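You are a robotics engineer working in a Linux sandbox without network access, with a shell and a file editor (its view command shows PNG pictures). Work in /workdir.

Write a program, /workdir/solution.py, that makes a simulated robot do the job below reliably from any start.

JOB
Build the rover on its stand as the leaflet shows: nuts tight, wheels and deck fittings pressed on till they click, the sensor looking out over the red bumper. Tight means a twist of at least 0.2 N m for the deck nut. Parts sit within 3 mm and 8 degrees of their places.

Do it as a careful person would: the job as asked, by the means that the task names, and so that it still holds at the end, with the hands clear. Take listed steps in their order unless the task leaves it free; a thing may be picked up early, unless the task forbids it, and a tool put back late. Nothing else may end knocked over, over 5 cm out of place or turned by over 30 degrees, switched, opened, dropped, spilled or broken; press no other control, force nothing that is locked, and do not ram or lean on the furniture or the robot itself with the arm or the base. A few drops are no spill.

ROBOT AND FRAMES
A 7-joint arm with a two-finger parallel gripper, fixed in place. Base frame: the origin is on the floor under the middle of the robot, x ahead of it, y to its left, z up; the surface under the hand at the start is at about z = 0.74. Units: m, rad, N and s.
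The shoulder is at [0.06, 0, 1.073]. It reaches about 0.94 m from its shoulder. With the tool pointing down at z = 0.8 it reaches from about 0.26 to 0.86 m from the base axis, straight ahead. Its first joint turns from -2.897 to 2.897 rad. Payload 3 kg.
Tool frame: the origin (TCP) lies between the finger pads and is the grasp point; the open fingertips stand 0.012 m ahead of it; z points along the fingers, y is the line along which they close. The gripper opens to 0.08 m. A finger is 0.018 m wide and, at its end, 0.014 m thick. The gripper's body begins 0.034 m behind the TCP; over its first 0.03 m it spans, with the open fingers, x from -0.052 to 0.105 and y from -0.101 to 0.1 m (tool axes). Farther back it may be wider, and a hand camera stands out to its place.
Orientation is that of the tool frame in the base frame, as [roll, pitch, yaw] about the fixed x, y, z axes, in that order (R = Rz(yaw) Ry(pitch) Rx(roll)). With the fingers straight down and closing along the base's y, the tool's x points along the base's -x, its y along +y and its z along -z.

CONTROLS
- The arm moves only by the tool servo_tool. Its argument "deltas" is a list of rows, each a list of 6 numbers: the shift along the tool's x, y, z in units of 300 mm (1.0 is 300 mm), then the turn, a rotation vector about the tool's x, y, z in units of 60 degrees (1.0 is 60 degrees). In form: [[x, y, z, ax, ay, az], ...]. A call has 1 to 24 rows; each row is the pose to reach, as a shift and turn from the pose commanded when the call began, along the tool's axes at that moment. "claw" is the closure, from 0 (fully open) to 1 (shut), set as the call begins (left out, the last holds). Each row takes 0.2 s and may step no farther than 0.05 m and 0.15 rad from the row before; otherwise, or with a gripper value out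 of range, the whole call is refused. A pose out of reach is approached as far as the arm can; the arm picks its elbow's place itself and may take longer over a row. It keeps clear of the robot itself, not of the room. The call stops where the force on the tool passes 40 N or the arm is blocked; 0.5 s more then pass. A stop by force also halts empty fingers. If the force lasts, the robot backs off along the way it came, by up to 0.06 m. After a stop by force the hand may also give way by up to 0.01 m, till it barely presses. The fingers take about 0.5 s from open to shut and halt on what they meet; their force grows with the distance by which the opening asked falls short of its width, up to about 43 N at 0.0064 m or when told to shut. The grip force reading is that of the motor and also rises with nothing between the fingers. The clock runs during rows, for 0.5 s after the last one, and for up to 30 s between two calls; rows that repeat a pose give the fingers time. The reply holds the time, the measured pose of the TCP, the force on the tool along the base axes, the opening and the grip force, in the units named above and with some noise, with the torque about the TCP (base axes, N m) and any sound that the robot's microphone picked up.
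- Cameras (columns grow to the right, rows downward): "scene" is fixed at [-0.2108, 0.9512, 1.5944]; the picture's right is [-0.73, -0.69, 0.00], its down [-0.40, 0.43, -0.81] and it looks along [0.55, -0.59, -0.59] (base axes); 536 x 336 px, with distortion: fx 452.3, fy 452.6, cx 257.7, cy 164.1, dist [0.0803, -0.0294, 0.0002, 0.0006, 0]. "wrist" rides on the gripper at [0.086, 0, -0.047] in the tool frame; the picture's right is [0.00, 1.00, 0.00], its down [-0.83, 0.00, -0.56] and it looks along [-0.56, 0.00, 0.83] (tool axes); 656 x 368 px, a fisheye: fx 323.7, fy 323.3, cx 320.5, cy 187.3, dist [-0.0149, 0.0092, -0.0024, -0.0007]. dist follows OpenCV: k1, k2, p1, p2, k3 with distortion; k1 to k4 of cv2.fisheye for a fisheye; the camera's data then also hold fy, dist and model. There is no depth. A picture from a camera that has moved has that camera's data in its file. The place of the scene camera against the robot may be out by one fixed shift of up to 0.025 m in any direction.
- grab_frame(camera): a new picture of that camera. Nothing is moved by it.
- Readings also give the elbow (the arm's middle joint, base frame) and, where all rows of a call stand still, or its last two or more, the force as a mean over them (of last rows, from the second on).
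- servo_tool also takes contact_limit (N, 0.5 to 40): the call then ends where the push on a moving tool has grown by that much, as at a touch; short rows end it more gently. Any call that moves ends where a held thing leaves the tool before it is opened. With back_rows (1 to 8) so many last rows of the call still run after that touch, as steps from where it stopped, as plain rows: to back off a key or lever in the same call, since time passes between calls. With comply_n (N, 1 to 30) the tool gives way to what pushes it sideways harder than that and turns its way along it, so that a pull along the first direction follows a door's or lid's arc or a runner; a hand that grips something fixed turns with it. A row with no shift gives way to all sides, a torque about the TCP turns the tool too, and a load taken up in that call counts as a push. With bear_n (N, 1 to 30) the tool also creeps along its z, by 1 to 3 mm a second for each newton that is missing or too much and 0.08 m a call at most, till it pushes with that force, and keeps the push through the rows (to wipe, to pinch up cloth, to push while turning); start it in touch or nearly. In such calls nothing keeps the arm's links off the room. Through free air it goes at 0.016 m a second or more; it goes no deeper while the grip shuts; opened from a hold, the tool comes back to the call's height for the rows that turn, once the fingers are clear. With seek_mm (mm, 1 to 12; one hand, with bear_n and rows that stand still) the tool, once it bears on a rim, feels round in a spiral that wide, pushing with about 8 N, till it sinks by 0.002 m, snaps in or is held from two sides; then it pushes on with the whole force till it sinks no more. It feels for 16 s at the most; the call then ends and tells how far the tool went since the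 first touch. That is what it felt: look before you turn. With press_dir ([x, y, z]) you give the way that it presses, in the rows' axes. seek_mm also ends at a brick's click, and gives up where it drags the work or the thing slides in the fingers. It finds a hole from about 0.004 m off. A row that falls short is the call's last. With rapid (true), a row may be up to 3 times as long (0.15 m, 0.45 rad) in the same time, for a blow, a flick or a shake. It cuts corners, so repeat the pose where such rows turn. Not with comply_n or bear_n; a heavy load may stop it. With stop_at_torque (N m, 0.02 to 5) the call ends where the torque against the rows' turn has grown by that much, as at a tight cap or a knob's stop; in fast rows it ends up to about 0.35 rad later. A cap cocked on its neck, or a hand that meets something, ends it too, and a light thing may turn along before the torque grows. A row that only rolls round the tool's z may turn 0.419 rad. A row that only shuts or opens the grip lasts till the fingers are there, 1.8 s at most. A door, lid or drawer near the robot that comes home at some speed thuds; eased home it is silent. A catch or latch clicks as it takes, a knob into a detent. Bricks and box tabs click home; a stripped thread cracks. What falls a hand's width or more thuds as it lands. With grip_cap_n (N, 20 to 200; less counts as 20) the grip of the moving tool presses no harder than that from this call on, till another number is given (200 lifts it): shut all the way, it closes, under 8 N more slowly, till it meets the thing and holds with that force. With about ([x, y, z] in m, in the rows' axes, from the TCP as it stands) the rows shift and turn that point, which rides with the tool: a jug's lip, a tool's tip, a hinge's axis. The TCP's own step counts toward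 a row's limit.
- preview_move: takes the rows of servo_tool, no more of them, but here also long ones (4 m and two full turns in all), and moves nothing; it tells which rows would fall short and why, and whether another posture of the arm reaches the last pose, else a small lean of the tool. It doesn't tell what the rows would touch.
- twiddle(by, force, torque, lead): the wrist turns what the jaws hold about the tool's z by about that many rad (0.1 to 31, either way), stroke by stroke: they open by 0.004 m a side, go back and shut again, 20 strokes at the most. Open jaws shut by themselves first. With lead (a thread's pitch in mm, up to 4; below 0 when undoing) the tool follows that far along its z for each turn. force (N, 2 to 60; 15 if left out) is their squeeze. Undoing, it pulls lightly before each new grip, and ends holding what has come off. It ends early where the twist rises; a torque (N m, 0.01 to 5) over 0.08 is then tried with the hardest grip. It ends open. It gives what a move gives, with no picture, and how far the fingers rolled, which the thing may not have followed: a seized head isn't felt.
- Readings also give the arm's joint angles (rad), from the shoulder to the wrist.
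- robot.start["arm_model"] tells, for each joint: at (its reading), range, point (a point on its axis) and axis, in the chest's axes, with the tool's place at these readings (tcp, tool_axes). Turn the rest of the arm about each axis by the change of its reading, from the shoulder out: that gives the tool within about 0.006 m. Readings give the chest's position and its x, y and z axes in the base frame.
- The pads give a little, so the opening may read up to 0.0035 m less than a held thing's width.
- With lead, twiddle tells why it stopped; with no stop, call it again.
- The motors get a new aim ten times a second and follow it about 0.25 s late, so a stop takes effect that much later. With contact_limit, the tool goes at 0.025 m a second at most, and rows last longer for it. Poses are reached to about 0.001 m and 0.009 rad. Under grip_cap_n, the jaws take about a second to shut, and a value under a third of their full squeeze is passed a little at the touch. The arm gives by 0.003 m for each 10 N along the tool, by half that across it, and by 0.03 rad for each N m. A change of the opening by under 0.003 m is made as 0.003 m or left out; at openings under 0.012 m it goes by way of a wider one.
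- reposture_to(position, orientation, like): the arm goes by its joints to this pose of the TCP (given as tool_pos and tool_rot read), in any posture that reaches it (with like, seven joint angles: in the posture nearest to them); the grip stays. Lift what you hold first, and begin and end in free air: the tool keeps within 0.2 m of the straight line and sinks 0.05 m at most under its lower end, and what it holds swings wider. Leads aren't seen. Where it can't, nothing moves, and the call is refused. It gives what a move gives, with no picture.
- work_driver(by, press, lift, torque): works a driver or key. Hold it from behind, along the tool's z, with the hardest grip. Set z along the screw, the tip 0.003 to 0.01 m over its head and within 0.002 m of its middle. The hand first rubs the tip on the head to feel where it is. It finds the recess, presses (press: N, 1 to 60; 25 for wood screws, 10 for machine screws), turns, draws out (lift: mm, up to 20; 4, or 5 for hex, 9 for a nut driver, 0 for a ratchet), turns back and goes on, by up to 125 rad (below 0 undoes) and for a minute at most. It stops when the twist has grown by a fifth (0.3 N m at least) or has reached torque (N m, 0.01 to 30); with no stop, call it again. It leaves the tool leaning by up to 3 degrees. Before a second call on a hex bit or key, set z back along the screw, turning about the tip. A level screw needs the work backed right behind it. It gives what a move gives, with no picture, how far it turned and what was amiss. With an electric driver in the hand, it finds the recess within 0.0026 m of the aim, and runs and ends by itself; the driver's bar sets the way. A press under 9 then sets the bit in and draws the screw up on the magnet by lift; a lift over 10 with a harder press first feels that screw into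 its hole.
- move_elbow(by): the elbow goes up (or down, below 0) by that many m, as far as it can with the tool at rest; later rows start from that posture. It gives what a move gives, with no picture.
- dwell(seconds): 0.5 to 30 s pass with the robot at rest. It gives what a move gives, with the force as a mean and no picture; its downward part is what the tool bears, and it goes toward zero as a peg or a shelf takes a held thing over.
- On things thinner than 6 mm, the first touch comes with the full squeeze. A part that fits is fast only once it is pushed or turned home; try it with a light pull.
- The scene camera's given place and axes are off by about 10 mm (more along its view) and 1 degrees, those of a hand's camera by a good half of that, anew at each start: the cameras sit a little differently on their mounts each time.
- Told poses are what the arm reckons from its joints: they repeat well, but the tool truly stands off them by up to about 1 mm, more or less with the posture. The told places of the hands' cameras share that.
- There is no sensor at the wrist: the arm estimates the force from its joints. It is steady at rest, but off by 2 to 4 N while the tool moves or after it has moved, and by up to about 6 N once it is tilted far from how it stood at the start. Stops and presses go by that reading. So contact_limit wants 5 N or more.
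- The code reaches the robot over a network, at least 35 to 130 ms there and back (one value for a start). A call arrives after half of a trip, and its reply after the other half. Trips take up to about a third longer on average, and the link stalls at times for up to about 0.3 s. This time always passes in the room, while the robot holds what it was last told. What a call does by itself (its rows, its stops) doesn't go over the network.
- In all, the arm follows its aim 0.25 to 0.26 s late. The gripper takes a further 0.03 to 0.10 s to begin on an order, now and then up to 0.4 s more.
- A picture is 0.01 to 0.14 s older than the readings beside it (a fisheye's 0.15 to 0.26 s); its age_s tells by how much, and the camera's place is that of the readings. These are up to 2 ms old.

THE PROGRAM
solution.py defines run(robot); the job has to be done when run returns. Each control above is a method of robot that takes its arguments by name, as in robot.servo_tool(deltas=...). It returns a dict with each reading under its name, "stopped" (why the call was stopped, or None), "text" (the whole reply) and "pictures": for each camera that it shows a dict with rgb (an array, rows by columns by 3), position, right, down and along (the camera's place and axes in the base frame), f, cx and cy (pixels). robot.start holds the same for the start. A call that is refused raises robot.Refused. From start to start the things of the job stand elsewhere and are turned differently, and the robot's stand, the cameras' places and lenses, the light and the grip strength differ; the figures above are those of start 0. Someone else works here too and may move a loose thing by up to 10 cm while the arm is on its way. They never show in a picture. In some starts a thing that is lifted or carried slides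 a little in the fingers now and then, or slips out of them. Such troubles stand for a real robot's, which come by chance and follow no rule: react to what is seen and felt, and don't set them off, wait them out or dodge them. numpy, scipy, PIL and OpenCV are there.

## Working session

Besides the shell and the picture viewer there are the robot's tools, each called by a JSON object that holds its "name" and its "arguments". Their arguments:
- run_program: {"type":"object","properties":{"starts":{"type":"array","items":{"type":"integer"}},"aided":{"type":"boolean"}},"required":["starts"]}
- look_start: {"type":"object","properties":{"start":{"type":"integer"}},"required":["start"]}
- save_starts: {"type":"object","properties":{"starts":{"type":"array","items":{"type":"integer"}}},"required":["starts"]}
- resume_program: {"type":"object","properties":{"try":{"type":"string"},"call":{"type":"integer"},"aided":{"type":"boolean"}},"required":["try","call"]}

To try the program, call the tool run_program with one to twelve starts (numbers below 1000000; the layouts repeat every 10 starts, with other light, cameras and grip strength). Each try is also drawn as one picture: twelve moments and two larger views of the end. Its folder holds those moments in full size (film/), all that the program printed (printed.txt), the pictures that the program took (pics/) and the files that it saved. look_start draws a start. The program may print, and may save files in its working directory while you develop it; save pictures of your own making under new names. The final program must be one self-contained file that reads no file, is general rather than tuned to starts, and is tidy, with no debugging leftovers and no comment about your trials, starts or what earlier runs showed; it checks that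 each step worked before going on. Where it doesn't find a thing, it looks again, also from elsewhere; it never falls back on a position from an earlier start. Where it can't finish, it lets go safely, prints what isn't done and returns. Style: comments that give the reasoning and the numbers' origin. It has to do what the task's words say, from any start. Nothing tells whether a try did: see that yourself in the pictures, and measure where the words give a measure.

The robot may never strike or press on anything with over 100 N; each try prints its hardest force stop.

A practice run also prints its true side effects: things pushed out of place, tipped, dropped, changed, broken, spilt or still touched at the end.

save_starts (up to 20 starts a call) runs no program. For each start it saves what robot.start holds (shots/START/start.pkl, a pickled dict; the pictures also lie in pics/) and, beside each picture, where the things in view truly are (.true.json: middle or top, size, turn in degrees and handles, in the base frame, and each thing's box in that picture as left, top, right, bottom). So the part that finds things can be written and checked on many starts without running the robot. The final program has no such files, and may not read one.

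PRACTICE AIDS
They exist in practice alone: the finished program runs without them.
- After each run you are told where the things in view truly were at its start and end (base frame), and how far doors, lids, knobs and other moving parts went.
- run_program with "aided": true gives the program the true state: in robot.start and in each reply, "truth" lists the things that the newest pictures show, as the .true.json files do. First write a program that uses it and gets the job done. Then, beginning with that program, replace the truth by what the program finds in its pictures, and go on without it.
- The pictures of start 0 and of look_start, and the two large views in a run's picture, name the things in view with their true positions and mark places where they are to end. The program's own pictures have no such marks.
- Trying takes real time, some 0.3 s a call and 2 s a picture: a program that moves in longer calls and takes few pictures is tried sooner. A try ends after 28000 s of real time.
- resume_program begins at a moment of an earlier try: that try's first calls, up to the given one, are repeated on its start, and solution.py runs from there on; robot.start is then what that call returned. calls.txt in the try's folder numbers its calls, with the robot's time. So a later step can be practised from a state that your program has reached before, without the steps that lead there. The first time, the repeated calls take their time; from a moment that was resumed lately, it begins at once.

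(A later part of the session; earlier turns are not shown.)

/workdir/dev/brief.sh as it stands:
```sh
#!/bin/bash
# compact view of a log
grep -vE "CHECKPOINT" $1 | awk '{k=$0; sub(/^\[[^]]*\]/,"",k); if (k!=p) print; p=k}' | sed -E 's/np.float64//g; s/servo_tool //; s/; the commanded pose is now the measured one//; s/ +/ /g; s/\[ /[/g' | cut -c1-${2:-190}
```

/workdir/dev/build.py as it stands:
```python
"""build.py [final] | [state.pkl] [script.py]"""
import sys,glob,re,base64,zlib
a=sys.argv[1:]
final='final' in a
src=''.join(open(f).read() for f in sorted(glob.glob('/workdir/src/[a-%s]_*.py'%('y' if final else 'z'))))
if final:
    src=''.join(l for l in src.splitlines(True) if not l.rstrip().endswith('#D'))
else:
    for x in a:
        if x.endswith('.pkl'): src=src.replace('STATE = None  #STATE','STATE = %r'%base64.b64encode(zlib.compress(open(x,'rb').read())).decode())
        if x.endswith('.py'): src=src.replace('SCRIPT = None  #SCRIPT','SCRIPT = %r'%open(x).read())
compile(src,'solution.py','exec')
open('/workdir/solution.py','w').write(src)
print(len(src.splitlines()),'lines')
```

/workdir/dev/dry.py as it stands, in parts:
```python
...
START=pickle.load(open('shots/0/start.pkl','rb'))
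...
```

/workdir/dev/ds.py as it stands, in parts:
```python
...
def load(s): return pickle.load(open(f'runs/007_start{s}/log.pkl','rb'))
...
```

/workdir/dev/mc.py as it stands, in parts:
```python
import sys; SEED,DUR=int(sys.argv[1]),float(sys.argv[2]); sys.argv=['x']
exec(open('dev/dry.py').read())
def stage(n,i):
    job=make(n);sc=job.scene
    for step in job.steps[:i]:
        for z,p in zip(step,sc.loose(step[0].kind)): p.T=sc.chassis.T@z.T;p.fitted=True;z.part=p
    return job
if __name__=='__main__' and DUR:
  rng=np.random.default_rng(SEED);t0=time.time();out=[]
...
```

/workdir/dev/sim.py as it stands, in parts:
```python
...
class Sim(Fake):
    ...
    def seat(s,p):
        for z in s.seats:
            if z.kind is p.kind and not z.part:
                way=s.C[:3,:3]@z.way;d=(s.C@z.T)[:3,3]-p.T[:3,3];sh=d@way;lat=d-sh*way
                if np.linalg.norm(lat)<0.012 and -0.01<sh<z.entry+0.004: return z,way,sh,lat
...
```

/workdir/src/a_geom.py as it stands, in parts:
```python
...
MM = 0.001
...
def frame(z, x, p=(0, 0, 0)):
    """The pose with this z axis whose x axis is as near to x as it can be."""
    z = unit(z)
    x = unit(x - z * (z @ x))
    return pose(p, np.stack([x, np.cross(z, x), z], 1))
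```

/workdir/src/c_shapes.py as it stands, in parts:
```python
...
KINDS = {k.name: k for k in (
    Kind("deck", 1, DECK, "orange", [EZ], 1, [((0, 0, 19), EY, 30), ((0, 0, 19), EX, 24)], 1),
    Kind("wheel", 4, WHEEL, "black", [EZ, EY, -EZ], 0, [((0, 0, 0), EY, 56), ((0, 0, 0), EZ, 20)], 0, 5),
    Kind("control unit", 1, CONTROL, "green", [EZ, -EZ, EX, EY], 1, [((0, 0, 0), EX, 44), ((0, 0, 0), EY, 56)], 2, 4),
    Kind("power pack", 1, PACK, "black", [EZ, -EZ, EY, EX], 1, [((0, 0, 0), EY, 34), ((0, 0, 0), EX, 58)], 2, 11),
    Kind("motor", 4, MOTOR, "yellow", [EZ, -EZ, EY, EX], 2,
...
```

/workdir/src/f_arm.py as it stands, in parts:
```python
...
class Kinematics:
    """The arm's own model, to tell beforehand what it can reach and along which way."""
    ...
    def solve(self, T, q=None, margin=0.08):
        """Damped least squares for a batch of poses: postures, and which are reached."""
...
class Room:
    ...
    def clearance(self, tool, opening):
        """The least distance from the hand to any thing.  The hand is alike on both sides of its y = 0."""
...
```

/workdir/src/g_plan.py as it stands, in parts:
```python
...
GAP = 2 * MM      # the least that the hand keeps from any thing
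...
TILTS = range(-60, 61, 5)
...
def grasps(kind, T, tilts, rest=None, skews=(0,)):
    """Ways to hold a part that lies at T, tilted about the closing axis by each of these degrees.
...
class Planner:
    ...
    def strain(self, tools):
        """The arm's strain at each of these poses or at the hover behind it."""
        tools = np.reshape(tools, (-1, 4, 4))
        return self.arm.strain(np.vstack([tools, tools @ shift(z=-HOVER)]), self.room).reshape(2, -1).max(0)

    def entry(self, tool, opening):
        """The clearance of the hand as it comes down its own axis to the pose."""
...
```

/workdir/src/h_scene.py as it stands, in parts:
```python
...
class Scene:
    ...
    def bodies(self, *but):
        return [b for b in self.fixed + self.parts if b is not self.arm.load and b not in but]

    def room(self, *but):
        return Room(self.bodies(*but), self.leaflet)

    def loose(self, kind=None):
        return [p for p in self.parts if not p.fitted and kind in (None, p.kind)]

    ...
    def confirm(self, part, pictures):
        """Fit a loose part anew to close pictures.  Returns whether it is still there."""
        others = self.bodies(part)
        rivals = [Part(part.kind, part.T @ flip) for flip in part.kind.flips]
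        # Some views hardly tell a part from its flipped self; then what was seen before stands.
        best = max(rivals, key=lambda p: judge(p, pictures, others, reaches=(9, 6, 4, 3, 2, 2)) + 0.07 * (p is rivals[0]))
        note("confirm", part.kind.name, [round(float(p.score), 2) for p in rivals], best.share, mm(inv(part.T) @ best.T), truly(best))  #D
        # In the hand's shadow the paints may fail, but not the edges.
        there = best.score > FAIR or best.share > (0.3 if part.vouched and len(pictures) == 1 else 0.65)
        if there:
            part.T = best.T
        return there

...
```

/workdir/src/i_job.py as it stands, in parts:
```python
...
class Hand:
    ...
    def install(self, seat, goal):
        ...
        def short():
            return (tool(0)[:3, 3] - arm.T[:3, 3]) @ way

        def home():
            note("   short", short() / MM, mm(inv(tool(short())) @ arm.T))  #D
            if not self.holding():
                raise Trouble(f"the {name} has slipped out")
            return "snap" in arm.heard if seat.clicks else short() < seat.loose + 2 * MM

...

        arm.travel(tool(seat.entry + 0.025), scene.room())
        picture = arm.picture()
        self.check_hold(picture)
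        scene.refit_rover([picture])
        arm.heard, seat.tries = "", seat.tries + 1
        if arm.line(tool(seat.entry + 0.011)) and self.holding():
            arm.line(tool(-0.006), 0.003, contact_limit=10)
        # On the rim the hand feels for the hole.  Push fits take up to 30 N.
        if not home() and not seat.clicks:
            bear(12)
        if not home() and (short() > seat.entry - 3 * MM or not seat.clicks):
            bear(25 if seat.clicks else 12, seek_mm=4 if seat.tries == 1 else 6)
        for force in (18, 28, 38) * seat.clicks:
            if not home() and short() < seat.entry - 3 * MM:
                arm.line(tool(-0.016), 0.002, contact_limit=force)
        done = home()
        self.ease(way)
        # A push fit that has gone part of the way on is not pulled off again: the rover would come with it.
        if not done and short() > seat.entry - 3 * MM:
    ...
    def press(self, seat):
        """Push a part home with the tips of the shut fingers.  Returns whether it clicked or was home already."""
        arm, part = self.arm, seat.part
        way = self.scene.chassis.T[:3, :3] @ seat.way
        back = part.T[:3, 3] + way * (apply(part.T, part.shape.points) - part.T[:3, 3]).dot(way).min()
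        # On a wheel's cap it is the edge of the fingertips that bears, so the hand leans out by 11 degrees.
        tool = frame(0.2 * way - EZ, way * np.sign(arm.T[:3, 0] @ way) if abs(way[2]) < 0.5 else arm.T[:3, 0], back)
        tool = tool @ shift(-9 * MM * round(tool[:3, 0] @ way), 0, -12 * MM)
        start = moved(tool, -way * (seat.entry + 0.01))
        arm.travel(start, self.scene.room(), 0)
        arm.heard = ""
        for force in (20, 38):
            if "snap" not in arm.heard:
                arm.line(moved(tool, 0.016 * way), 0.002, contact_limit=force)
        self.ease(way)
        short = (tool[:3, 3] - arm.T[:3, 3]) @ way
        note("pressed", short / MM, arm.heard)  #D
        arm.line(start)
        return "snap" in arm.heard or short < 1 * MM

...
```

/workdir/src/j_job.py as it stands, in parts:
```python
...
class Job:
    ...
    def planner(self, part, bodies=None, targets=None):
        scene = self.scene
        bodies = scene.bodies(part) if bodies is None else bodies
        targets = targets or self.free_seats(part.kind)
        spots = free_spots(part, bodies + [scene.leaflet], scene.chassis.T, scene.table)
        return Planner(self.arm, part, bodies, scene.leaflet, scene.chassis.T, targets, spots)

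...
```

```bash
cd /workdir && grep -n -B8 -A12 "HAND COLLIDES" v/sim8.log | cut -c1-200 | head -50; grep -n -A8 "## slid" v/sim8.log | tail -12 | cut -c1-200
```

```text
183-[0 t395 c126] SLID
184-[0 t395 c126] rover 0.8866 100.9007 [0.6  0.01 0.  ] [-0.    0.    0.02] truth deck off [-0.4 -0.4  0. ] yaw None tilt None
185-[0 t395 c126]    short 12.8568 [ 0.  0. -0.] [ 0. -0.  0.]
186-[0 t395 c126]    short 12.8568 [ 0.  0. -0.] [ 0. -0.  0.]
187-[0 t395 c126]    short 12.8568 [ 0.  0. -0.] [ 0. -0.  0.]
188-[0 t395 c126]    short 12.582 [ 0.  0. -0.] [ 0. -0.  0.]
189-[0 t395 c126]    short 12.3098 [ 0.  0. -0.] [ 0. -0.  0.]
190-[0 t395 c126]    short 12.0402 [ 0.  0. -0.] [ 0. -0.  0.]
191:  ## HAND COLLIDES [0.406 0.52  0.847]
192:  ## HAND COLLIDES [0.406 0.52  0.845]
193:  ## HAND COLLIDES [0.406 0.52  0.843]
194:  ## HAND COLLIDES [0.406 0.52  0.841]
195:  ## HAND COLLIDES [0.406 0.52  0.839]
196:  ## HAND COLLIDES [0.406 0.52  0.839]
197-[0 t395 c126] pressed -15.9989 
198-[0 t395 c131] MOVE beacon [0.638 0.227 0.748] cost 0.803 to [0.55  0.117 0.748] [0. 1. 0.]
199-[0 t410 c132] confirm beacon [0.93] 0.9711 [0.06 0.   0.02] [ 0.01 -0.56  0.  ] truth beacon off [0. 0. 0.] yaw None tilt None
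200-[0 t410 c132] gripped beacon 0.0161 0.016 [ 0. -0.  0.] [-0.  0. -0.] [0 0 0] lean 0.0052
201-[0 t410 c132] put beacon [ 0.   -0.65 -0.  ] [-0.  0.  0.]
202-[0 t410 c133] MOVE beacon [0.544 0.128 0.748] cost 6.2409 to [0.544 0.128 0.741] [0. 0. 1.]
203-[0 t425 c134] confirm beacon [0.84] 0.9807 [ 0.08 -0.02  0.02] [-0.   0.1  0. ] truth beacon off [-0.1  0.  -0. ] yaw None tilt None
204-[0 t425 c134] gripped beacon 0.0158 0.016 [-0.  0. -0.] [ 0. -0. -0.] [0 0 0] lean 54.9965
205-[0 t425 c135] put beacon [ 0.    0.   -0.65] [-0. -0. -0.]
206-[0 t425 c136] FIT beacon [0.544 0.128 0.752] cost 0.5
207-[0 t443 c136] confirm beacon [0.85] 0.9825 [-0.12  0.04  0.01] [-0.   -0.01  0.02] truth beacon off [0.1 0.1 0. ] yaw None tilt None
208-[0 t443 c136] gripped beacon 0.0156 0.016 [ 0. -0. -0.] [-0. -0. -0.] [0 0 0] lean 0.0106
188-[0 t395 c126]    short 12.582 [ 0.  0. -0.] [ 0. -0.  0.]
189-[0 t395 c126]    short 12.3098 [ 0.  0. -0.] [ 0. -0.  0.]
--
243:  ## slid
244-[0 t548 c164] in hand sensor 0.6553 0.6553 -0.5974 0.046 truth sensor off [-1.  0. -1.] yaw None tilt None
245-[0 t548 c164] rover 0.9121 103.4386 [0.02 0.02 0.  ] [-0.    0.   -0.03] truth deck off [-0. -0. -0.] yaw None tilt None
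246-[0 t548 c164]    short 9.264 [-0.    0.   -0.01] [-0.  0.  0.]
247-[0 t548 c164]    short 9.264 [-0.    0.   -0.01] [-0.  0.  0.]
248-[0 t548 c164]    short 1.104 [-2.64 -0.07 -0.  ] [-0.  0.  0.]
249-[0 t548 c164]    short 1.104 [-2.64 -0.07 -0.  ] [-0.  0.  0.]
250-[0 t548 c164]    short 1.104 [-2.64 -0.07 -0.  ] [-0.  0.  0.]
251-[0 t548 c164]    short 1.104 [-2.64 -0.07 -0.  ] [-0.  0.  0.]
```

```bash
cd /workdir && for r in 100 103 105 107 109; do awk '/FIT (wheel|control|beacon|sensor)/{printf "\n%s %s: ", FILENAME, $5} /   short/{s=sprintf("%.1f",$5); if(on && s!=p)printf "%s ",s; p=s} /snap/{if(on)printf "SNAP "} /bear_n/{if(on)printf "[bear] "} /SLID/{if(on)printf "SLID "} /FIT (wheel|control|beacon|sensor)/{on=1;p=""}' runs/015_start$r/log.txt | sed 's/runs.015_start//; s/.log.txt//'; done
```

```text
100 wheel: SLID SNAP -3.3 
100 wheel: SLID 6.4 6.3 5.4 -5.9 
100 wheel: SLID SNAP 0.0 
100 wheel: 6.4 SNAP -0.7 
100 control: 1.2 SNAP 0.1 SLID 
100 beacon: 5.3 SNAP [bear] -1.1 
103 wheel: SNAP 0.5 
103 wheel: SNAP -0.5 
103 wheel: SNAP -2.6 SLID 
103 wheel: SNAP -3.6 
103 control: 1.9 SNAP 0.6 SLID 
103 beacon: 
103 beacon: 8.2 SNAP [bear] -0.4 
103 beacon: 7.9 SNAP [bear] 0.2 
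103 sensor: 8.1 SNAP [bear] 0.4 
105 wheel: SNAP -0.6 
105 wheel: SNAP -2.0 
105 wheel: SNAP -2.4 SLID 
105 wheel: SNAP -1.8 
105 control: 1.4 SNAP 0.2 
105 beacon: 
105 beacon: 6.6 SNAP [bear] -0.3 
105 beacon: 8.5 SNAP [bear] -1.8 
105 sensor: 2.2 SNAP 0.8 
107 wheel: SNAP -2.3 
107 wheel: SNAP -3.1 
107 wheel: SNAP -2.0 
107 wheel: 
107 wheel: SNAP -1.1 
107 control: SLID 2.6 SNAP 1.4 SLID 
107 beacon: 
107 beacon: 
107 beacon: 4.2 SNAP -1.2 
107 beacon: SLID 7.9 SNAP [bear] -0.5 
107 sensor: 
107 sensor: 7.1 SNAP [bear] -1.8 
109 wheel: SLID SNAP 0.2 
109 wheel: SLID 1.8 SNAP -6.5 
109 wheel: SNAP -0.9 
109 wheel: SLID SNAP -1.0 
109 control: 1.1 SNAP -0.1 SLID 
109 beacon: 6.3 SNAP [bear] -0.2 
109 beacon: 6.4 SNAP [bear] -0.1 SLID 
109 sensor: 
109 sensor: 
109 sensor: 1.2 SNAP -0.2 
```

```bash
cd /workdir && export OMP_NUM_THREADS=1 && python3 - <<'E'
p='src/i_job.py';s=open(p).read()
s=s.replace('''        # On the rim the hand feels for the hole.  Push fits take up to 30 N.
''','''        # On the rim the hand feels for the hole.  Push fits catch 3 mm before home, and take up to 30 N.
''')
s=s.replace("if not home() and (short() > seat.entry - 3 * MM or not seat.clicks):","if not home() and (short() > 3.5 * MM or not seat.clicks):")
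s=s.replace('''return "snap" in arm.heard or short < 1 * MM''','''return "snap" in arm.heard or -3 * MM < short < 1 * MM''')
open(p,'w').write(s)
E
python3 dev/build.py && rm -rf src_bak3 && cp -r src src_bak3 && (nohup python3 dev/mc.py 2 3000 > v/mc2.log 2>&1 &)
```

```text
2232 lines
```

{"name": "run_program", "arguments": {"starts": [111,112,114,116,118], "aided": true}}

```text
start 111: the program ran to its end; ended at 1285 s after 452 calls; force stops 0; side effects: none; picture: runs/016_start111/film.png
truly, at the start (base frame, m): power pack middle [0.582, 0.344, 0.749], turned -161.0 degrees; drive motor middle [0.557, 0.225, 0.751], turned 40.0 degrees; drive motor middle [0.314, 0.163, 0.751], turned -130.0 degrees; drive motor middle [0.439, 0.157, 0.751], turned 31.0 degrees; drive motor middle [0.473, 0.314, 0.751], turned -135.0 degrees; rover deck middle [0.795, -0.036, 0.75], turned -49.0 degrees; spacer middle [0.625, 0.254, 0.751], turned -176.0 degrees; spacer middle [0.497, 0.44, 0.751], turned 172.0 degrees; rover wheel middle [0.317, 0.282, 0.773], turned 60.0 degrees; rover wheel middle [0.834, -0.151, 0.773], turned 50.0 degrees; rover wheel middle [0.366, 0.368, 0.773], turned 60.0 degrees; rover wheel middle [0.898, -0.075, 0.773], turned 50.0 degrees; deck nut middle [0.723, 0.088, 0.747], turned -68.0 degrees; beacon light middle [0.575, -0.076, 0.748], turned 98.0 degrees; deck nut middle [0.647, 0.014, 0.747], turned 143.0 degrees; beacon light middle [0.556, -0.023, 0.748], turned -130.0 degrees
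truly, at the end (base frame, m): drive motor middle [0.557, 0.101, 0.805], turned 45.0 degrees; rover deck middle [0.611, 0.087, 0.826], turned -45.0 degrees; rover wheel middle [0.626, 0.008, 0.805], turned -133.0 degrees; rover wheel middle [0.707, 0.091, 0.805], turned -147.0 degrees; rover wheel middle [0.532, 0.1, 0.805], turned 50.0 degrees; rover wheel middle [0.613, 0.183, 0.805], turned -133.0 degrees; deck nut middle [0.656, 0.132, 0.827], turned -144.0 degrees; beacon light middle [0.525, 0.055, 0.832], turned -40.0 degrees; deck nut middle [0.583, 0.058, 0.827], turned 75.0 degrees; beacon light middle [0.579, 0.001, 0.832], turned -84.0 degrees; control unit middle [0.619, 0.095, 0.831], turned 135.0 degrees; distance sensor middle [0.552, 0.027, 0.843], turned -44.0 degrees; rover chassis middle [0.619, 0.095, 0.812], turned -45.0 degrees; leaflet middle [0.902, 0.236, 0.873], turned -42.0 degrees; wheel cradle middle [0.864, -0.116, 0.745], turned -40.0 degrees
left: []

start 112: the program ran to its end; ended at 1241 s after 432 calls; force stops 0; side effects: none; picture: runs/016_start112/film.png
truly, at the start (base frame, m): power pack middle [0.13, 0.767, 0.749], turned -38.0 degrees; drive motor middle [0.263, 0.573, 0.751], turned 67.0 degrees; drive motor middle [0.142, 0.53, 0.751], turned -139.0 degrees; drive motor middle [0.231, 0.338, 0.751], turned 8.0 degrees; drive motor middle [0.191, 0.452, 0.751], turned -120.0 degrees; rover deck middle [0.455, 0.351, 0.75], turned -51.0 degrees; spacer middle [0.352, 0.61, 0.751], turned 51.0 degrees; spacer middle [0.058, 0.515, 0.751], turned 60.0 degrees; rover wheel middle [-0.009, 0.636, 0.773], turned 32.0 degrees; rover wheel middle [0.501, 0.211, 0.773], turned 19.0 degrees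; rover wheel middle [0.076, 0.688, 0.773], turned 32.0 degrees; rover wheel middle [0.596, 0.244, 0.773], turned 19.0 degrees; deck nut middle [0.743, 0.354, 0.747], turned -77.0 degrees; beacon light middle [0.447, 0.49, 0.748], turned 56.0 degrees; deck nut middle [0.322, 0.169, 0.747], turned -85.0 degrees; beacon light middle [0.477, 0.115, 0.748], turned -139.0 degrees
truly, at the end (base frame, m): drive motor middle [0.397, 0.443, 0.805], turned -135.0 degrees; drive motor middle [0.342, 0.387, 0.805], turned 45.0 degrees; rover deck middle [0.327, 0.44, 0.826], turned -45.0 degrees; rover wheel middle [0.329, 0.536, 0.805], turned 50.0 degrees; rover wheel middle [0.342, 0.361, 0.805], turned 50.0 degrees; rover wheel middle [0.248, 0.454, 0.805], turned 50.0 degrees; rover wheel middle [0.423, 0.444, 0.805], turned 50.0 degrees; deck nut middle [0.372, 0.486, 0.827], turned -77.0 degrees; beacon light middle [0.295, 0.354, 0.832], turned -12.0 degrees; deck nut middle [0.299, 0.412, 0.827], turned -67.0 degrees; beacon light middle [0.241, 0.408, 0.832], turned 91.0 degrees; control unit middle [0.335, 0.448, 0.831], turned -45.0 degrees; distance sensor middle [0.267, 0.38, 0.843], turned -46.0 degrees; rover chassis middle [0.335, 0.449, 0.812], turned -45.0 degrees; leaflet middle [0.559, 0.654, 0.873], turned -31.0 degrees; wheel cradle middle [0.545, 0.226, 0.745], turned -71.0 degrees
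Trying again, because the beacon is not where it was.
left: []

start 114: the program ran to its end; ended at 1192 s after 416 calls; force stops 0; side effects: none; picture: runs/016_start114/film.png
truly, at the start (base frame, m): power pack middle [0.277, 0.768, 0.749], turned -45.0 degrees; drive motor middle [0.365, 0.562, 0.751], turned 66.0 degrees; drive motor middle [0.172, 0.579, 0.751], turned -160.0 degrees; drive motor middle [0.283, 0.382, 0.751], turned 20.0 degrees; drive motor middle [0.257, 0.525, 0.751], turned -110.0 degrees; rover deck middle [0.546, 0.367, 0.75], turned -44.0 degrees; spacer middle [0.307, 0.457, 0.751], turned -35.0 degrees; spacer middle [0.244, 0.628, 0.751], turned -83.0 degrees; rover wheel middle [0.036, 0.666, 0.773], turned 18.0 degrees; rover wheel middle [0.649, 0.274, 0.773], turned 40.0 degrees; rover wheel middle [0.131, 0.697, 0.773], turned 18.0 degrees; rover wheel middle [0.726, 0.339, 0.773], turned 40.0 degrees; deck nut middle [0.216, 0.417, 0.747], turned -79.0 degrees; beacon light middle [0.525, 0.11, 0.748], turned -18.0 degrees; deck nut middle [0.483, 0.169, 0.747], turned -129.0 degrees; beacon light middle [0.581, 0.105, 0.748], turned -115.0 degrees
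truly, at the end (base frame, m): rover deck middle [0.399, 0.441, 0.826], turned -45.0 degrees; rover wheel middle [0.402, 0.537, 0.805], turned 49.0 degrees; rover wheel middle [0.494, 0.443, 0.805], turned 50.0 degrees; rover wheel middle [0.319, 0.455, 0.805], turned 50.0 degrees; rover wheel middle [0.412, 0.362, 0.805], turned 50.0 degrees; deck nut middle [0.444, 0.486, 0.827], turned -121.0 degrees; beacon light middle [0.313, 0.409, 0.832], turned 100.0 degrees; deck nut middle [0.37, 0.413, 0.827], turned -113.0 degrees; beacon light middle [0.367, 0.355, 0.832], turned 156.0 degrees; control unit middle [0.407, 0.449, 0.831], turned 135.0 degrees; distance sensor middle [0.339, 0.382, 0.843], turned -45.0 degrees; rover chassis middle [0.407, 0.449, 0.812], turned -45.0 degrees; leaflet middle [0.558, 0.735, 0.873], turned -53.0 degrees; wheel cradle middle [0.691, 0.309, 0.745], turned -50.0 degrees
left: []

start 116: the program ran to its end; ended at 1307 s after 433 calls; force stops 0; side effects: none; picture: runs/016_start116/film.png
truly, at the start (base frame, m): power pack middle [0.002, 0.695, 0.749], turned 105.0 degrees; drive motor middle [0.385, 0.57, 0.751], turned 34.0 degrees; drive motor middle [0.121, 0.495, 0.751], turned -136.0 degrees; drive motor middle [0.214, 0.497, 0.751], turned 61.0 degrees; drive motor middle [0.298, 0.464, 0.751], turned -100.0 degrees; rover deck middle [0.482, 0.368, 0.75], turned -46.0 degrees; spacer middle [0.268, 0.391, 0.751], turned -168.0 degrees; spacer middle [0.227, 0.85, 0.751], turned 121.0 degrees; rover wheel middle [0.106, 0.607, 0.773], turned 57.0 degrees; rover wheel middle [0.567, 0.204, 0.773], turned 42.0 degrees; rover wheel middle [0.16, 0.691, 0.773], turned 57.0 degrees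; rover wheel middle [0.641, 0.271, 0.773], turned 42.0 degrees; deck nut middle [0.344, 0.283, 0.747], turned 127.0 degrees; beacon light middle [0.463, 0.588, 0.748], turned -44.0 degrees; deck nut middle [0.416, 0.238, 0.747], turned -170.0 degrees; beacon light middle [0.514, 0.083, 0.748], turned 3.0 degrees
truly, at the end (base frame, m): drive motor middle [0.401, 0.51, 0.805], turned -136.0 degrees; rover deck middle [0.398, 0.44, 0.826], turned -46.0 degrees; rover wheel middle [0.402, 0.536, 0.805], turned 49.0 degrees; rover wheel middle [0.411, 0.361, 0.805], turned 49.0 degrees; rover wheel middle [0.319, 0.455, 0.805], turned 49.0 degrees; rover wheel middle [0.494, 0.442, 0.805], turned 49.0 degrees; deck nut middle [0.369, 0.412, 0.827], turned 103.0 degrees; beacon light middle [0.312, 0.41, 0.832], turned -137.0 degrees; deck nut middle [0.444, 0.485, 0.827], turned -174.0 degrees; beacon light middle [0.364, 0.355, 0.832], turned 91.0 degrees; control unit middle [0.407, 0.449, 0.831], turned 134.0 degrees; distance sensor middle [0.337, 0.382, 0.843], turned -46.0 degrees; rover chassis middle [0.406, 0.448, 0.812], turned -46.0 degrees; leaflet middle [0.543, 0.733, 0.873], turned -39.0 degrees; wheel cradle middle [0.6, 0.234, 0.745], turned -48.0 degrees; wheel cradle middle [0.131, 0.646, 0.745], turned -33.0 degrees
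Trying again, because the motor is not where it was.
left: []

start 118: the program ran to its end; ended at 1194 s after 423 calls; force stops 0; side effects: none; picture: runs/016_start118/film.png
truly, at the start (base frame, m): power pack middle [0.441, 0.665, 0.749], turned 124.0 degrees; drive motor middle [0.375, 0.698, 0.751], turned 54.0 degrees; drive motor middle [0.193, 0.602, 0.751], turned -170.0 degrees; drive motor middle [0.28, 0.527, 0.751], turned 55.0 degrees; drive motor middle [0.268, 0.696, 0.751], turned -168.0 degrees; rover deck middle [0.489, 0.43, 0.75], turned -56.0 degrees; spacer middle [0.106, 0.611, 0.751], turned -47.0 degrees; rover wheel middle [0.048, 0.7, 0.773], turned 26.0 degrees; rover wheel middle [0.569, 0.264, 0.773], turned 77.0 degrees; rover wheel middle [0.138, 0.744, 0.773], turned 26.0 degrees; rover wheel middle [0.592, 0.361, 0.773], turned 77.0 degrees; deck nut middle [0.746, 0.304, 0.747], turned 37.0 degrees; beacon light middle [0.479, 0.242, 0.748], turned 170.0 degrees; deck nut middle [0.54, 0.13, 0.747], turned -53.0 degrees; beacon light middle [0.638, 0.226, 0.748], turned 122.0 degrees; control unit middle [0.369, 0.328, 0.751], turned -139.0 degrees
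truly, at the end (base frame, m): rover deck middle [0.399, 0.511, 0.826], turned -44.0 degrees; rover wheel middle [0.401, 0.607, 0.805], turned 51.0 degrees; rover wheel middle [0.413, 0.432, 0.805], turned 50.0 degrees; rover wheel middle [0.32, 0.524, 0.805], turned 50.0 degrees; rover wheel middle [0.495, 0.515, 0.805], turned 50.0 degrees; deck nut middle [0.444, 0.557, 0.827], turned 38.0 degrees; beacon light middle [0.368, 0.425, 0.832], turned 74.0 degrees; deck nut middle [0.371, 0.482, 0.827], turned -25.0 degrees; beacon light middle [0.314, 0.478, 0.832], turned 30.0 degrees; control unit middle [0.408, 0.519, 0.831], turned 136.0 degrees; distance sensor middle [0.341, 0.451, 0.843], turned -45.0 degrees; rover chassis middle [0.407, 0.52, 0.812], turned -44.0 degrees; leaflet middle [0.665, 0.722, 0.873], turned -52.0 degrees; wheel cradle middle [0.58, 0.31, 0.745], turned -13.0 degrees
Trying again, because there is no way to take a spacer.
left: []
```

```bash
cd /workdir; for r in 111 112 114 116 118; do echo "== $r"; grep -E "TROUBLE|SLID|no way|fell short|askew|pressed|RESCUE|look:|end;" runs/016_start$r/log.txt | cut -c1-160; done; python3 - <<'E'
import pickle,collections,numpy as np
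o=pickle.load(open('v/mc2.pkl','rb'));print(len(o))
c=collections.defaultdict(list)
for r in o:c[(r[2],r[3])].append((r[7]==np.inf,r[8]==np.inf))
for k in sorted(c):print(k,len(c[k]),np.round(np.mean(c[k],0),2))
E
```

```text
== 111
[452 t1284 c175] end; pictures 79
== 112
[355 t1063 c132] TROUBLE the beacon is not where it was
[432 t1240 c163] end; pictures 83
== 114
[416 t1191 c139] end; pictures 78
== 116
[110 t256 c85] TROUBLE the motor is not where it was
[433 t1306 c187] end; pictures 87
== 118
[140 t303 c95] TROUBLE there is no way to take a spacer
[297 t927 c140] SLID
[423 t1194 c180] end; pictures 82
2040
('beacon', 0) 177 [0.22 0.22]
('beacon', 1) 143 [0.2  0.19]
('control unit', 0) 32 [0.09 0.09]
('control unit', 1) 27 [0.04 0.04]
('control unit', 2) 14 [0.14 0.14]
('control unit', 3) 25 [0.04 0.04]
('motor', 0) 106 [0.06 0.01]
('motor', 1) 106 [0.04 0.01]
('motor', 2) 85 [0.05 0.01]
('motor', 3) 112 [0. 0.]
('nut', 0) 118 [0.06 0.05]
('nut', 1) 107 [0.09 0.08]
('power pack', 0) 33 [0. 0.]
('power pack', 1) 22 [0.09 0.  ]
('power pack', 2) 18 [0.11 0.06]
('power pack', 3) 31 [0.03 0.  ]
('sensor', 0) 63 [0.11 0.11]
('sensor', 1) 47 [0.09 0.09]
('sensor', 2) 45 [0.09 0.09]
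('sensor', 3) 59 [0.03 0.03]
('spacer', 0) 127 [0.09 0.04]
('spacer', 1) 113 [0.05 0.03]
('wheel', 0) 103 [0.07 0.06]
('wheel', 1) 103 [0. 0.]
('wheel', 2) 102 [0.03 0.02]
('wheel', 3) 122 [0.03 0.02]
```

View /workdir/runs/016_start118/film.png

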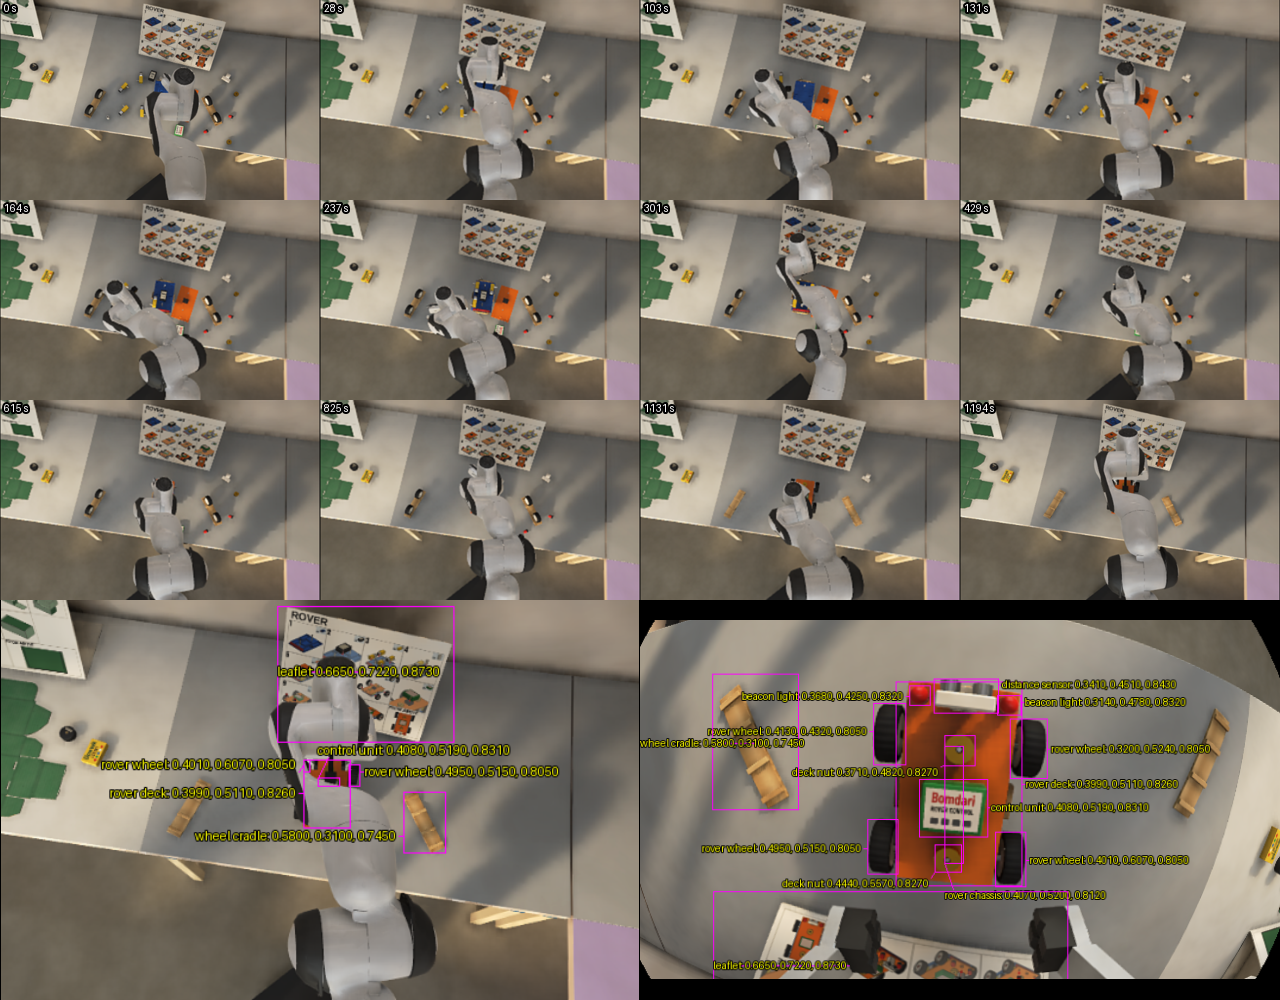

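```bash
cd /workdir && bash dev/brief.sh runs/016_start118/log.txt | grep -n -B12 -A16 "no way to take" | cut -c1-200; python3 - <<'E'
import pickle,numpy as np,cv2
o=pickle.load(open('v/mc2.pkl','rb'))
ims=[]
for k in ['power pack','motor','spacer','nut','wheel','control unit','beacon','sensor']:
    im=np.full((360,400,3),255,np.uint8)
    P=lambda x,y:(int(190+x*1000),int(180-y*1000))
    cv2.rectangle(im,P(-.084,-.053),P(.084,.053),(255,0,0));cv2.putText(im,k,(5,12),0,0.5,(0,0,0))
    for r in o:
        if r[2]==k:
            c=(0,0,255) if r[8]==np.inf else (0,160,255) if r[7]==np.inf else (0,170,0)
            cv2.circle(im,P(r[4],r[5]),3,c,-1)
            if r[8]==np.inf: cv2.putText(im,str(r[0]),P(r[4]+.003,r[5]),0,0.35,(0,0,0))
    ims.append(im)
cv2.imwrite('v/a.png',np.vstack([np.hstack(ims[:4]),np.hstack(ims[4:])]))
E
```

```text
69-[120 t254 c70] FIT spacer [0.1075 0.6102 0.7516] cost 0.75
70-[122 t257 c71] confirm spacer [0.74] 0.9256 [-0.2 0.31 0.01] [-0. 0. 6.98] truth spacer off [1.2 -0.5 0.6] yaw -47.0 tilt 0
71-[124 t263 c71] gripped spacer 0.014 0.0148 [0.43 -0.22 0.49] [-0.31 -0.23 0.39] [1.1 0.2 1.7] lean 0.0052
72-[127 t269 c72] in hand spacer 0.7914 0.7914 -0.4128 0.014 truth spacer off [0.1 -1. -0.3] yaw -139.0 tilt 0
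73-[127 t269 c72] rover 0.5446 364.6258 [-0.16 0.45 -0. ] [0. 0. -0.06] truth power pack off [0.9 -0.6 6.8] yaw 135.0 tilt 0
74-[129 t275 c72] deltas=19 contact_limit=10 F [1.2, 0.3, 3.6] M [0.01, 0.18, 0.13] w 0.014 ['stopped in row 19: TOUCH']
75-[129 t275 c72] short 0.1794 [0.56 0.52 -0. ] [-0.09 0.23 -0.03]
76-[132 t278 c72] seated spacer 0.8625 36.0477 [0.09 0.1 0.31] [-0.64 -0.24 0. ] truth spacer off [1.1 -1.4 0.5] yaw -139.0 tilt 0
77-[133 t280 c75] MOVE spacer [0.4697 0.6196 0.7516] cost 4.8198 to [0.218 0.5613 0.7515] [0. 0. 1.]
78-[136 t290 c75] confirm spacer [0.74] 0.9378 [-0.27 -0.09 0.02] [-0.01 0. -7.44] truth spacer off [1.4 -1.5 0.6] yaw -112.0 tilt 0
79-[137 t292 c83] MOVE spacer [0.4694 0.6195 0.7516] cost 5.1004 to [0.2605 0.6037 0.7515] [0. 0. 1.]
80-[139 t301 c84] confirm spacer [0.67] 0.9211 [0.28 -0.52 0.02] [-0.01 -0. -9.86] truth spacer off [1.5 -2.1 0.6] yaw -112.0 tilt 0
81:[140 t303 c95] TROUBLE there is no way to take a spacer
82-[148 t332 c97] rover 0.6888 1009.0298 [0.24 -0.18 0. ] [-0. -0. 0.24] truth power pack off [1.6 -0.6 6.8] yaw 135.0 tilt 0
83-[148 t332 c97] confirm spacer [0.68] 0.8874 [-0.09 0.82 0.07] [-0. -0. -5.07] truth spacer off [1.7 -1.3 0.7] yaw -112.0 tilt 0
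84-[148 t332 c105] MOVE spacer [0.4697 0.6197 0.7517] cost 5.0738 to [0.2599 0.603 0.7515] [0. 0. 1.]
85-[151 t351 c105] confirm spacer [0.63] 0.9076 [-0. -0.28 0.05] [-0.01 -0. -3.29] truth spacer off [1.6 -1.6 0.8] yaw -112.0 tilt 0
86-[153 t356 c105] gripped spacer 0.014 0.0148 [0.24 -1.1 0.53] [0.07 0.21 -0.44] [1.4 -0.3 1.6] lean 10.0103
87-[157 t368 c109] deltas=7 contact_limit=7 F [1.1, -0.6, 2.0] M [0.03, 0.26, 0.26] w 0.014 ['stopped in row 7: TOUCH']
88-[157 t368 c109] put spacer [-0.02 0.97 0.74] [-0.15 0.05 -0.13]
89-[161 t372 c112] FIT spacer [0.26 0.6029 0.7515] cost 0.7535
90-[164 t381 c113] confirm spacer [0.69] 0.8796 [0.52 0.41 0.02] [-0. 0. -3.91] truth spacer off [0.6 -1. 0.5] yaw -111.0 tilt 0
91-[166 t386 c113] gripped spacer 0.014 0.0148 [-0.45 -0.36 0.34] [-0.02 0.12 -0.19] [1.3 0.9 2.7] lean 0.0026
92-[169 t392 c114] in hand spacer 0.8768 0.8768 -0.6491 0.014 truth spacer off [0.6 -0.6 -0.7] yaw -168.0 tilt 0
93-[169 t392 c114] rover 0.5606 274.7256 [0.15 -0.07 -0. ] [-0. -0. -0.06] truth power pack off [1.5 -0.7 6.8] yaw 135.0 tilt 0
94-[171 t399 c114] deltas=20 contact_limit=10 F [-0.3, 1.5, 2.4] M [-0.04, 0.12, -0.16] w 0.014 ['stopped in row 20: TOUCH']
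95-[171 t399 c114] short 0.0307 [-0.38 0.41 -0. ] [0.2 0.17 0.32]
96-[174 t402 c115] seated spacer 0.7672 35.9344 [0.21 0.41 0.29] [-0.24 -0.15 -0. ] truth spacer off [0.2 -1. 0.5] yaw -168.0 tilt 0
97-[175 t403 c115] FIT deck [0.4898 0.4279 0.7502] cost 1.0321
```

View /workdir/v/a.png

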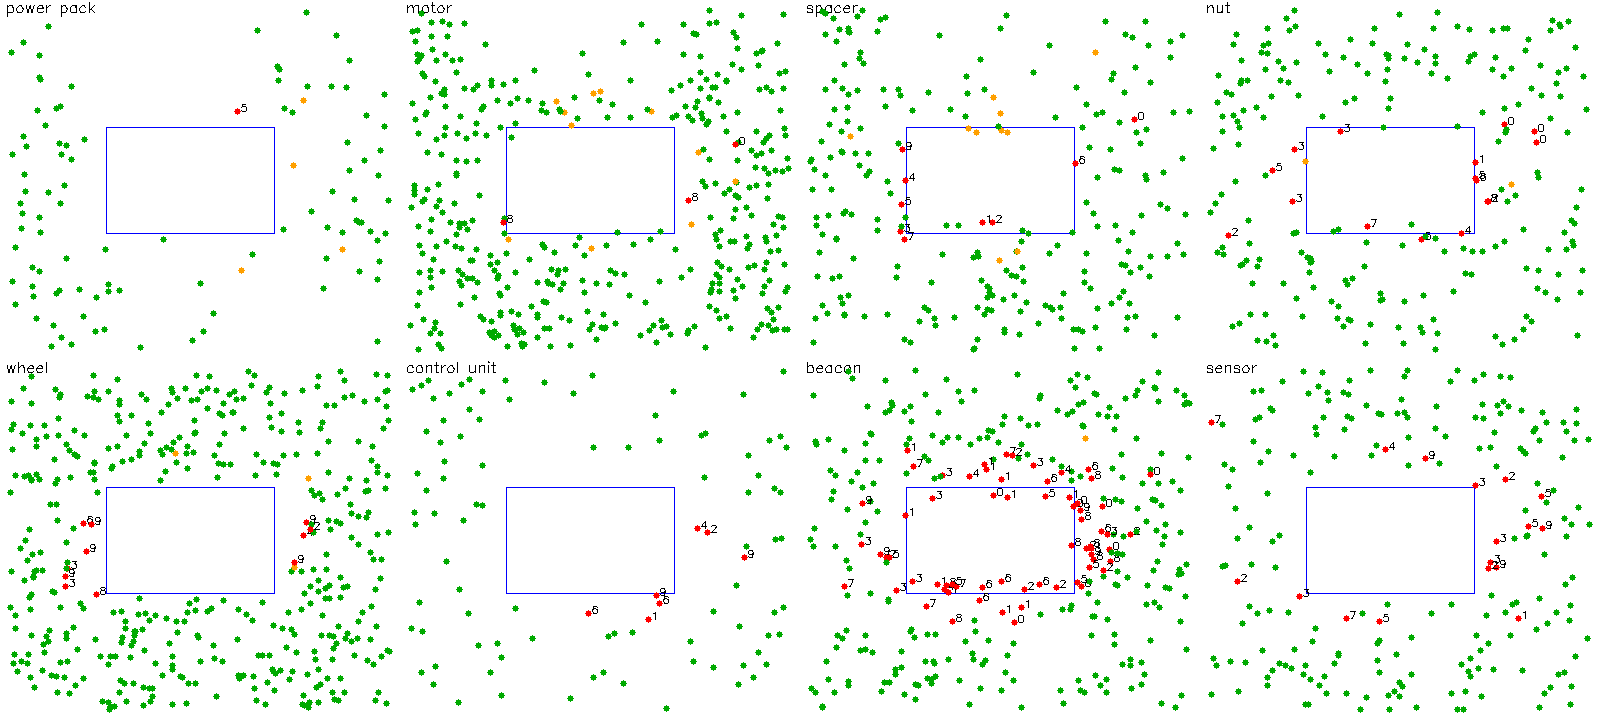

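```bash
cd /workdir && export OMP_NUM_THREADS=1 && python3 - <<'E'
p='src/h_scene.py';s=open(p).read()
s=s.replace('''        if there:
            part.T = best.T
        return there''','''        if there:  # how a round part is turned about its axis can't be seen, so that stays as it was
            part.T = best.T if part.kind.fold else frame(best.T[:3, 2], part.T[:3, 0], best.T[:3, 3])
        return there''')
open(p,'w').write(s)
E
cat > dev/t37.py <<'E'
import sys; sys.argv=['x','0','0']
exec(open('dev/mc.py').read())
print(Kinematics(START).low,Kinematics(START).high)
o=[r for r in pickle.load(open('v/mc2.pkl','rb')) if r[8]==np.inf]
for n,i,kn,ri,x,y,a,e,e2,T,_ in o:
    if abs(x)<0.095 and abs(y)<0.06: continue
    job=stage(n,i);sc=job.scene;part=sc.loose(KINDS[kn])[0];part.T=T
    pl=job.planner(part,[b for b in sc.bodies(part) if b not in sc.loose()])
    rest = max(part.kind.rests, key=lambda R: (R @ part.kind.alike)[:, 2, :3].dot(T[2, :3]).max())
    G=grasps(part.kind,T,TILTS,rest)
    if part.kind.fold or abs(T[2,2])<0.5: G+=grasps(part.kind,T,TILTS,rest,(-40,-20,20,40))
    cl=np.array([pl.room.clearance(T@g.hold,g.width+0.007) for g in G])
    G2=[g for g,c in zip(G,cl) if c>=GAP]
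    tools=np.array([T@g.hold for g in G2]).reshape(-1,4,4)
    kin=job.arm.kinematics
    if len(G2):
        q,ok=kin.solve(tools);st0=job.arm.strain(tools,pl.room);st=pl.strain(tools)
        tk=[pl.entry(T@g.hold,g.width+0.007)>=GAP for g in G2]
        print(n,kn,ri,round(x*1000),round(y*1000),'G',len(G),'clear',len(G2),'(1mm',(cl>=0.001).sum(),') entry',sum(tk),'ik',ok.sum(),'q3ok',(ok&(abs(q[:,2])<0.8)).sum(),'strain',(st0<np.inf).sum(),'hover',(st<np.inf).sum(),'all',((st<np.inf)&tk).sum())
    else: print(n,kn,ri,round(x*1000),round(y*1000),'G',len(G),'clear 0 (1mm',(cl>=0.001).sum())
E
timeout 280 python3 dev/t37.py
```

```text
(no output)
```

```bash
cd /workdir && export OMP_NUM_THREADS=1 && sed -i "s/SEED,DUR=int(sys.argv\[1\]),float(sys.argv\[2\]); sys.argv=\['x'\]/SEED,DUR=int(sys.argv[1]),float(sys.argv[2]); sys.argv=['x']/; s/^if __name__=='__main__' and DUR:/if DUR:/" dev/mc.py && ls -la v/mc*.pkl && timeout 280 python3 -u dev/t37.py 2>&1 | head -80; echo rc $?
```

```text
-rw-r--r-- 1 agent agent   7735 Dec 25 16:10 v/mc1.pkl
-rw-r--r-- 1 agent agent 525258 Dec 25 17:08 v/mc2.pkl
[-2.862 -1.728 -2.862  0.105 -2.862 -0.576 -3.648] [2.862 1.728 2.862 3.037 2.862 3.124 2.077]
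9 beacon 1 -110 -15 G 1824 clear 64 (1mm 73 ) entry 51 ik 0 q3ok 0 strain 0 hover 0 all 0
6 wheel 0 -107 17 G 1824 clear 40 (1mm 51 ) entry 34 ik 7 q3ok 7 strain 7 hover 0 all 0
2 beacon 1 141 6 G 1824 clear 185 (1mm 197 ) entry 185 ik 38 q3ok 4 strain 4 hover 0 all 0
8 beacon 1 104 -20 G 1824 clear 51 (1mm 56 ) entry 51 ik 10 q3ok 1 strain 1 hover 0 all 0
1 beacon 0 -82 90 G 1316 clear 73 (1mm 83 ) entry 66 ik 18 q3ok 18 strain 18 hover 9 all 9
8 beacon 0 -37 -82 G 1316 clear 9 (1mm 13 ) entry 9 ik 4 q3ok 4 strain 4 hover 4 all 4
3 wheel 0 -122 -29 G 1824 clear 201 (1mm 226 ) entry 171 ik 0 q3ok 0 strain 0 hover 0 all 0
7 beacon 0 -145 -47 G 1316 clear 83 (1mm 106 ) entry 83 ik 0 q3ok 0 strain 0 hover 0 all 0
0 nut 0 145 48 G 1800 clear 287 (1mm 302 ) entry 287 ik 29 q3ok 0 strain 0 hover 0 all 0
8 beacon 1 100 -6 G 1824 clear 37 (1mm 40 ) entry 37 ik 1 q3ok 0 strain 0 hover 0 all 0
9 wheel 0 -124 -37 G 1824 clear 230 (1mm 252 ) entry 210 ik 1 q3ok 1 strain 1 hover 0 all 0
2 beacon 1 97 -8 G 1824 clear 30 (1mm 32 ) entry 30 ik 0 q3ok 0 strain 0 hover 0 all 0
7 sensor 2 -178 117 G 1510 clear 416 (1mm 530 ) entry 409 ik 0 q3ok 0 strain 0 hover 0 all 0
5 sensor 1 139 13 G 1680 clear 11 (1mm 15 ) entry 11 ik 11 q3ok 0 strain 0 hover 0 all 0
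3 sensor 0 100 -22 G 1590 clear 4 (1mm 7 ) entry 4 ik 4 q3ok 0 strain 0 hover 0 all 0
9 sensor 2 36 82 G 1510 clear 0 (1mm 0
4 control unit 0 107 11 G 1520 clear 44 (1mm 47 ) entry 44 ik 0 q3ok 0 strain 0 hover 0 all 0
1 beacon 0 -4 70 G 1316 clear 0 (1mm 0
9 control unit 2 155 -18 G 840 clear 43 (1mm 46 ) entry 43 ik 43 q3ok 0 strain 0 hover 0 all 0
3 beacon 0 -129 -5 G 1316 clear 118 (1mm 123 ) entry 106 ik 1 q3ok 1 strain 1 hover 0 all 0
0 beacon 1 119 -10 G 1824 clear 88 (1mm 98 ) entry 88 ik 41 q3ok 0 strain 0 hover 0 all 0
3 nut 1 -95 30 G 1552 clear 78 (1mm 87 ) entry 66 ik 4 q3ok 4 strain 4 hover 0 all 0
4 wheel 3 114 5 G 1824 clear 89 (1mm 94 ) entry 89 ik 5 q3ok 0 strain 0 hover 0 all 0
2 nut 0 -162 -56 G 1800 clear 0 (1mm 13
8 beacon 0 102 62 G 1316 clear 54 (1mm 66 ) entry 54 ik 36 q3ok 12 strain 12 hover 4 all 4
6 control unit 0 70 -64 G 1520 clear 8 (1mm 8 ) entry 8 ik 8 q3ok 6 strain 6 hover 6 all 6
3 wheel 3 -124 -46 G 1824 clear 288 (1mm 304 ) entry 255 ik 0 q3ok 0 strain 0 hover 0 all 0
0 nut 0 114 55 G 1800 clear 165 (1mm 176 ) entry 165 ik 20 q3ok 0 strain 0 hover 0 all 0
2 nut 0 98 -22 G 1800 clear 34 (1mm 38 ) entry 34 ik 11 q3ok 0 strain 0 hover 0 all 0
7 beacon 0 -63 -66 G 1316 clear 0 (1mm 0
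4 beacon 0 72 68 G 1316 clear 9 (1mm 9 ) entry 9 ik 5 q3ok 0 strain 0 hover 0 all 0
1 beacon 1 31 -67 G 1824 clear 3 (1mm 3 ) entry 3 ik 3 q3ok 0 strain 0 hover 0 all 0
2 sensor 1 115 61 G 1680 clear 18 (1mm 22 ) entry 18 ik 18 q3ok 0 strain 0 hover 0 all 0
3 beacon 0 44 74 G 1316 clear 0 (1mm 0
5 nut 0 -118 9 G 1800 clear 58 (1mm 70 ) entry 46 ik 12 q3ok 12 strain 12 hover 0 all 0
1 beacon 0 -5 76 G 1316 clear 2 (1mm 4 ) entry 2 ik 2 q3ok 2 strain 2 hover 1 all 1
1 beacon 1 11 60 G 1824 clear 0 (1mm 0
7 beacon 0 16 86 G 1316 clear 8 (1mm 8 ) entry 8 ik 8 q3ok 8 strain 8 hover 8 all 8
4 sensor 0 -4 91 G 1590 clear 0 (1mm 0
2 beacon 0 -103 -17 G 1316 clear 8 (1mm 8 ) entry 8 ik 8 q3ok 8 strain 8 hover 8 all 8
8 beacon 0 120 -22 G 1316 clear 70 (1mm 77 ) entry 70 ik 30 q3ok 12 strain 12 hover 0 all 0
5 power pack 2 47 69 G 840 clear 0 (1mm 0
6 beacon 0 112 8 G 1316 clear 29 (1mm 30 ) entry 29 ik 0 q3ok 0 strain 0 hover 0 all 0
7 beacon 0 -77 74 G 1316 clear 34 (1mm 41 ) entry 34 ik 1 q3ok 1 strain 1 hover 0 all 0
8 motor 1 99 -21 G 1520 clear 31 (1mm 36 ) entry 31 ik 12 q3ok 4 strain 4 hover 0 all 0
6 beacon 0 98 70 G 1316 clear 71 (1mm 83 ) entry 71 ik 36 q3ok 10 strain 10 hover 10 all 10
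6 control unit 2 -1 -74 G 840 clear 0 (1mm 0
6 beacon 1 -11 -61 G 1824 clear 0 (1mm 2
5 beacon 0 -101 -18 G 1316 clear 13 (1mm 15 ) entry 7 ik 0 q3ok 0 strain 0 hover 0 all 0
0 spacer 0 144 60 G 1824 clear 570 (1mm 583 ) entry 570 ik 101 q3ok 35 strain 35 hover 0 all 0
0 beacon 0 161 65 G 1316 clear 323 (1mm 347 ) entry 323 ik 13 q3ok 0 strain 0 hover 0 all 0
0 beacon 0 113 34 G 1316 clear 49 (1mm 53 ) entry 49 ik 0 q3ok 0 strain 0 hover 0 all 0
3 nut 1 -97 -21 G 1552 clear 52 (1mm 58 ) entry 44 ik 0 q3ok 0 strain 0 hover 0 all 0
9 wheel 0 117 17 G 1824 clear 104 (1mm 112 ) entry 104 ik 15 q3ok 0 strain 0 hover 0 all 0
9 sensor 3 107 -28 G 1670 clear 39 (1mm 47 ) entry 39 ik 6 q3ok 0 strain 0 hover 0 all 0
9 beacon 1 -127 36 G 1824 clear 151 (1mm 184 ) entry 141 ik 0 q3ok 0 strain 0 hover 0 all 0
2 beacon 1 114 -30 G 1824 clear 91 (1mm 92 ) entry 91 ik 34 q3ok 0 strain 0 hover 0 all 0
5 sensor 1 152 43 G 1680 clear 94 (1mm 109 ) entry 94 ik 94 q3ok 3 strain 3 hover 0 all 0
1 beacon 0 13 -73 G 1316 clear 0 (1mm 0
2 sensor 1 -152 -41 G 1680 clear 0 (1mm 0
9 wheel 2 -104 -12 G 1824 clear 66 (1mm 72 ) entry 52 ik 0 q3ok 0 strain 0 hover 0 all 0
rc 0
```

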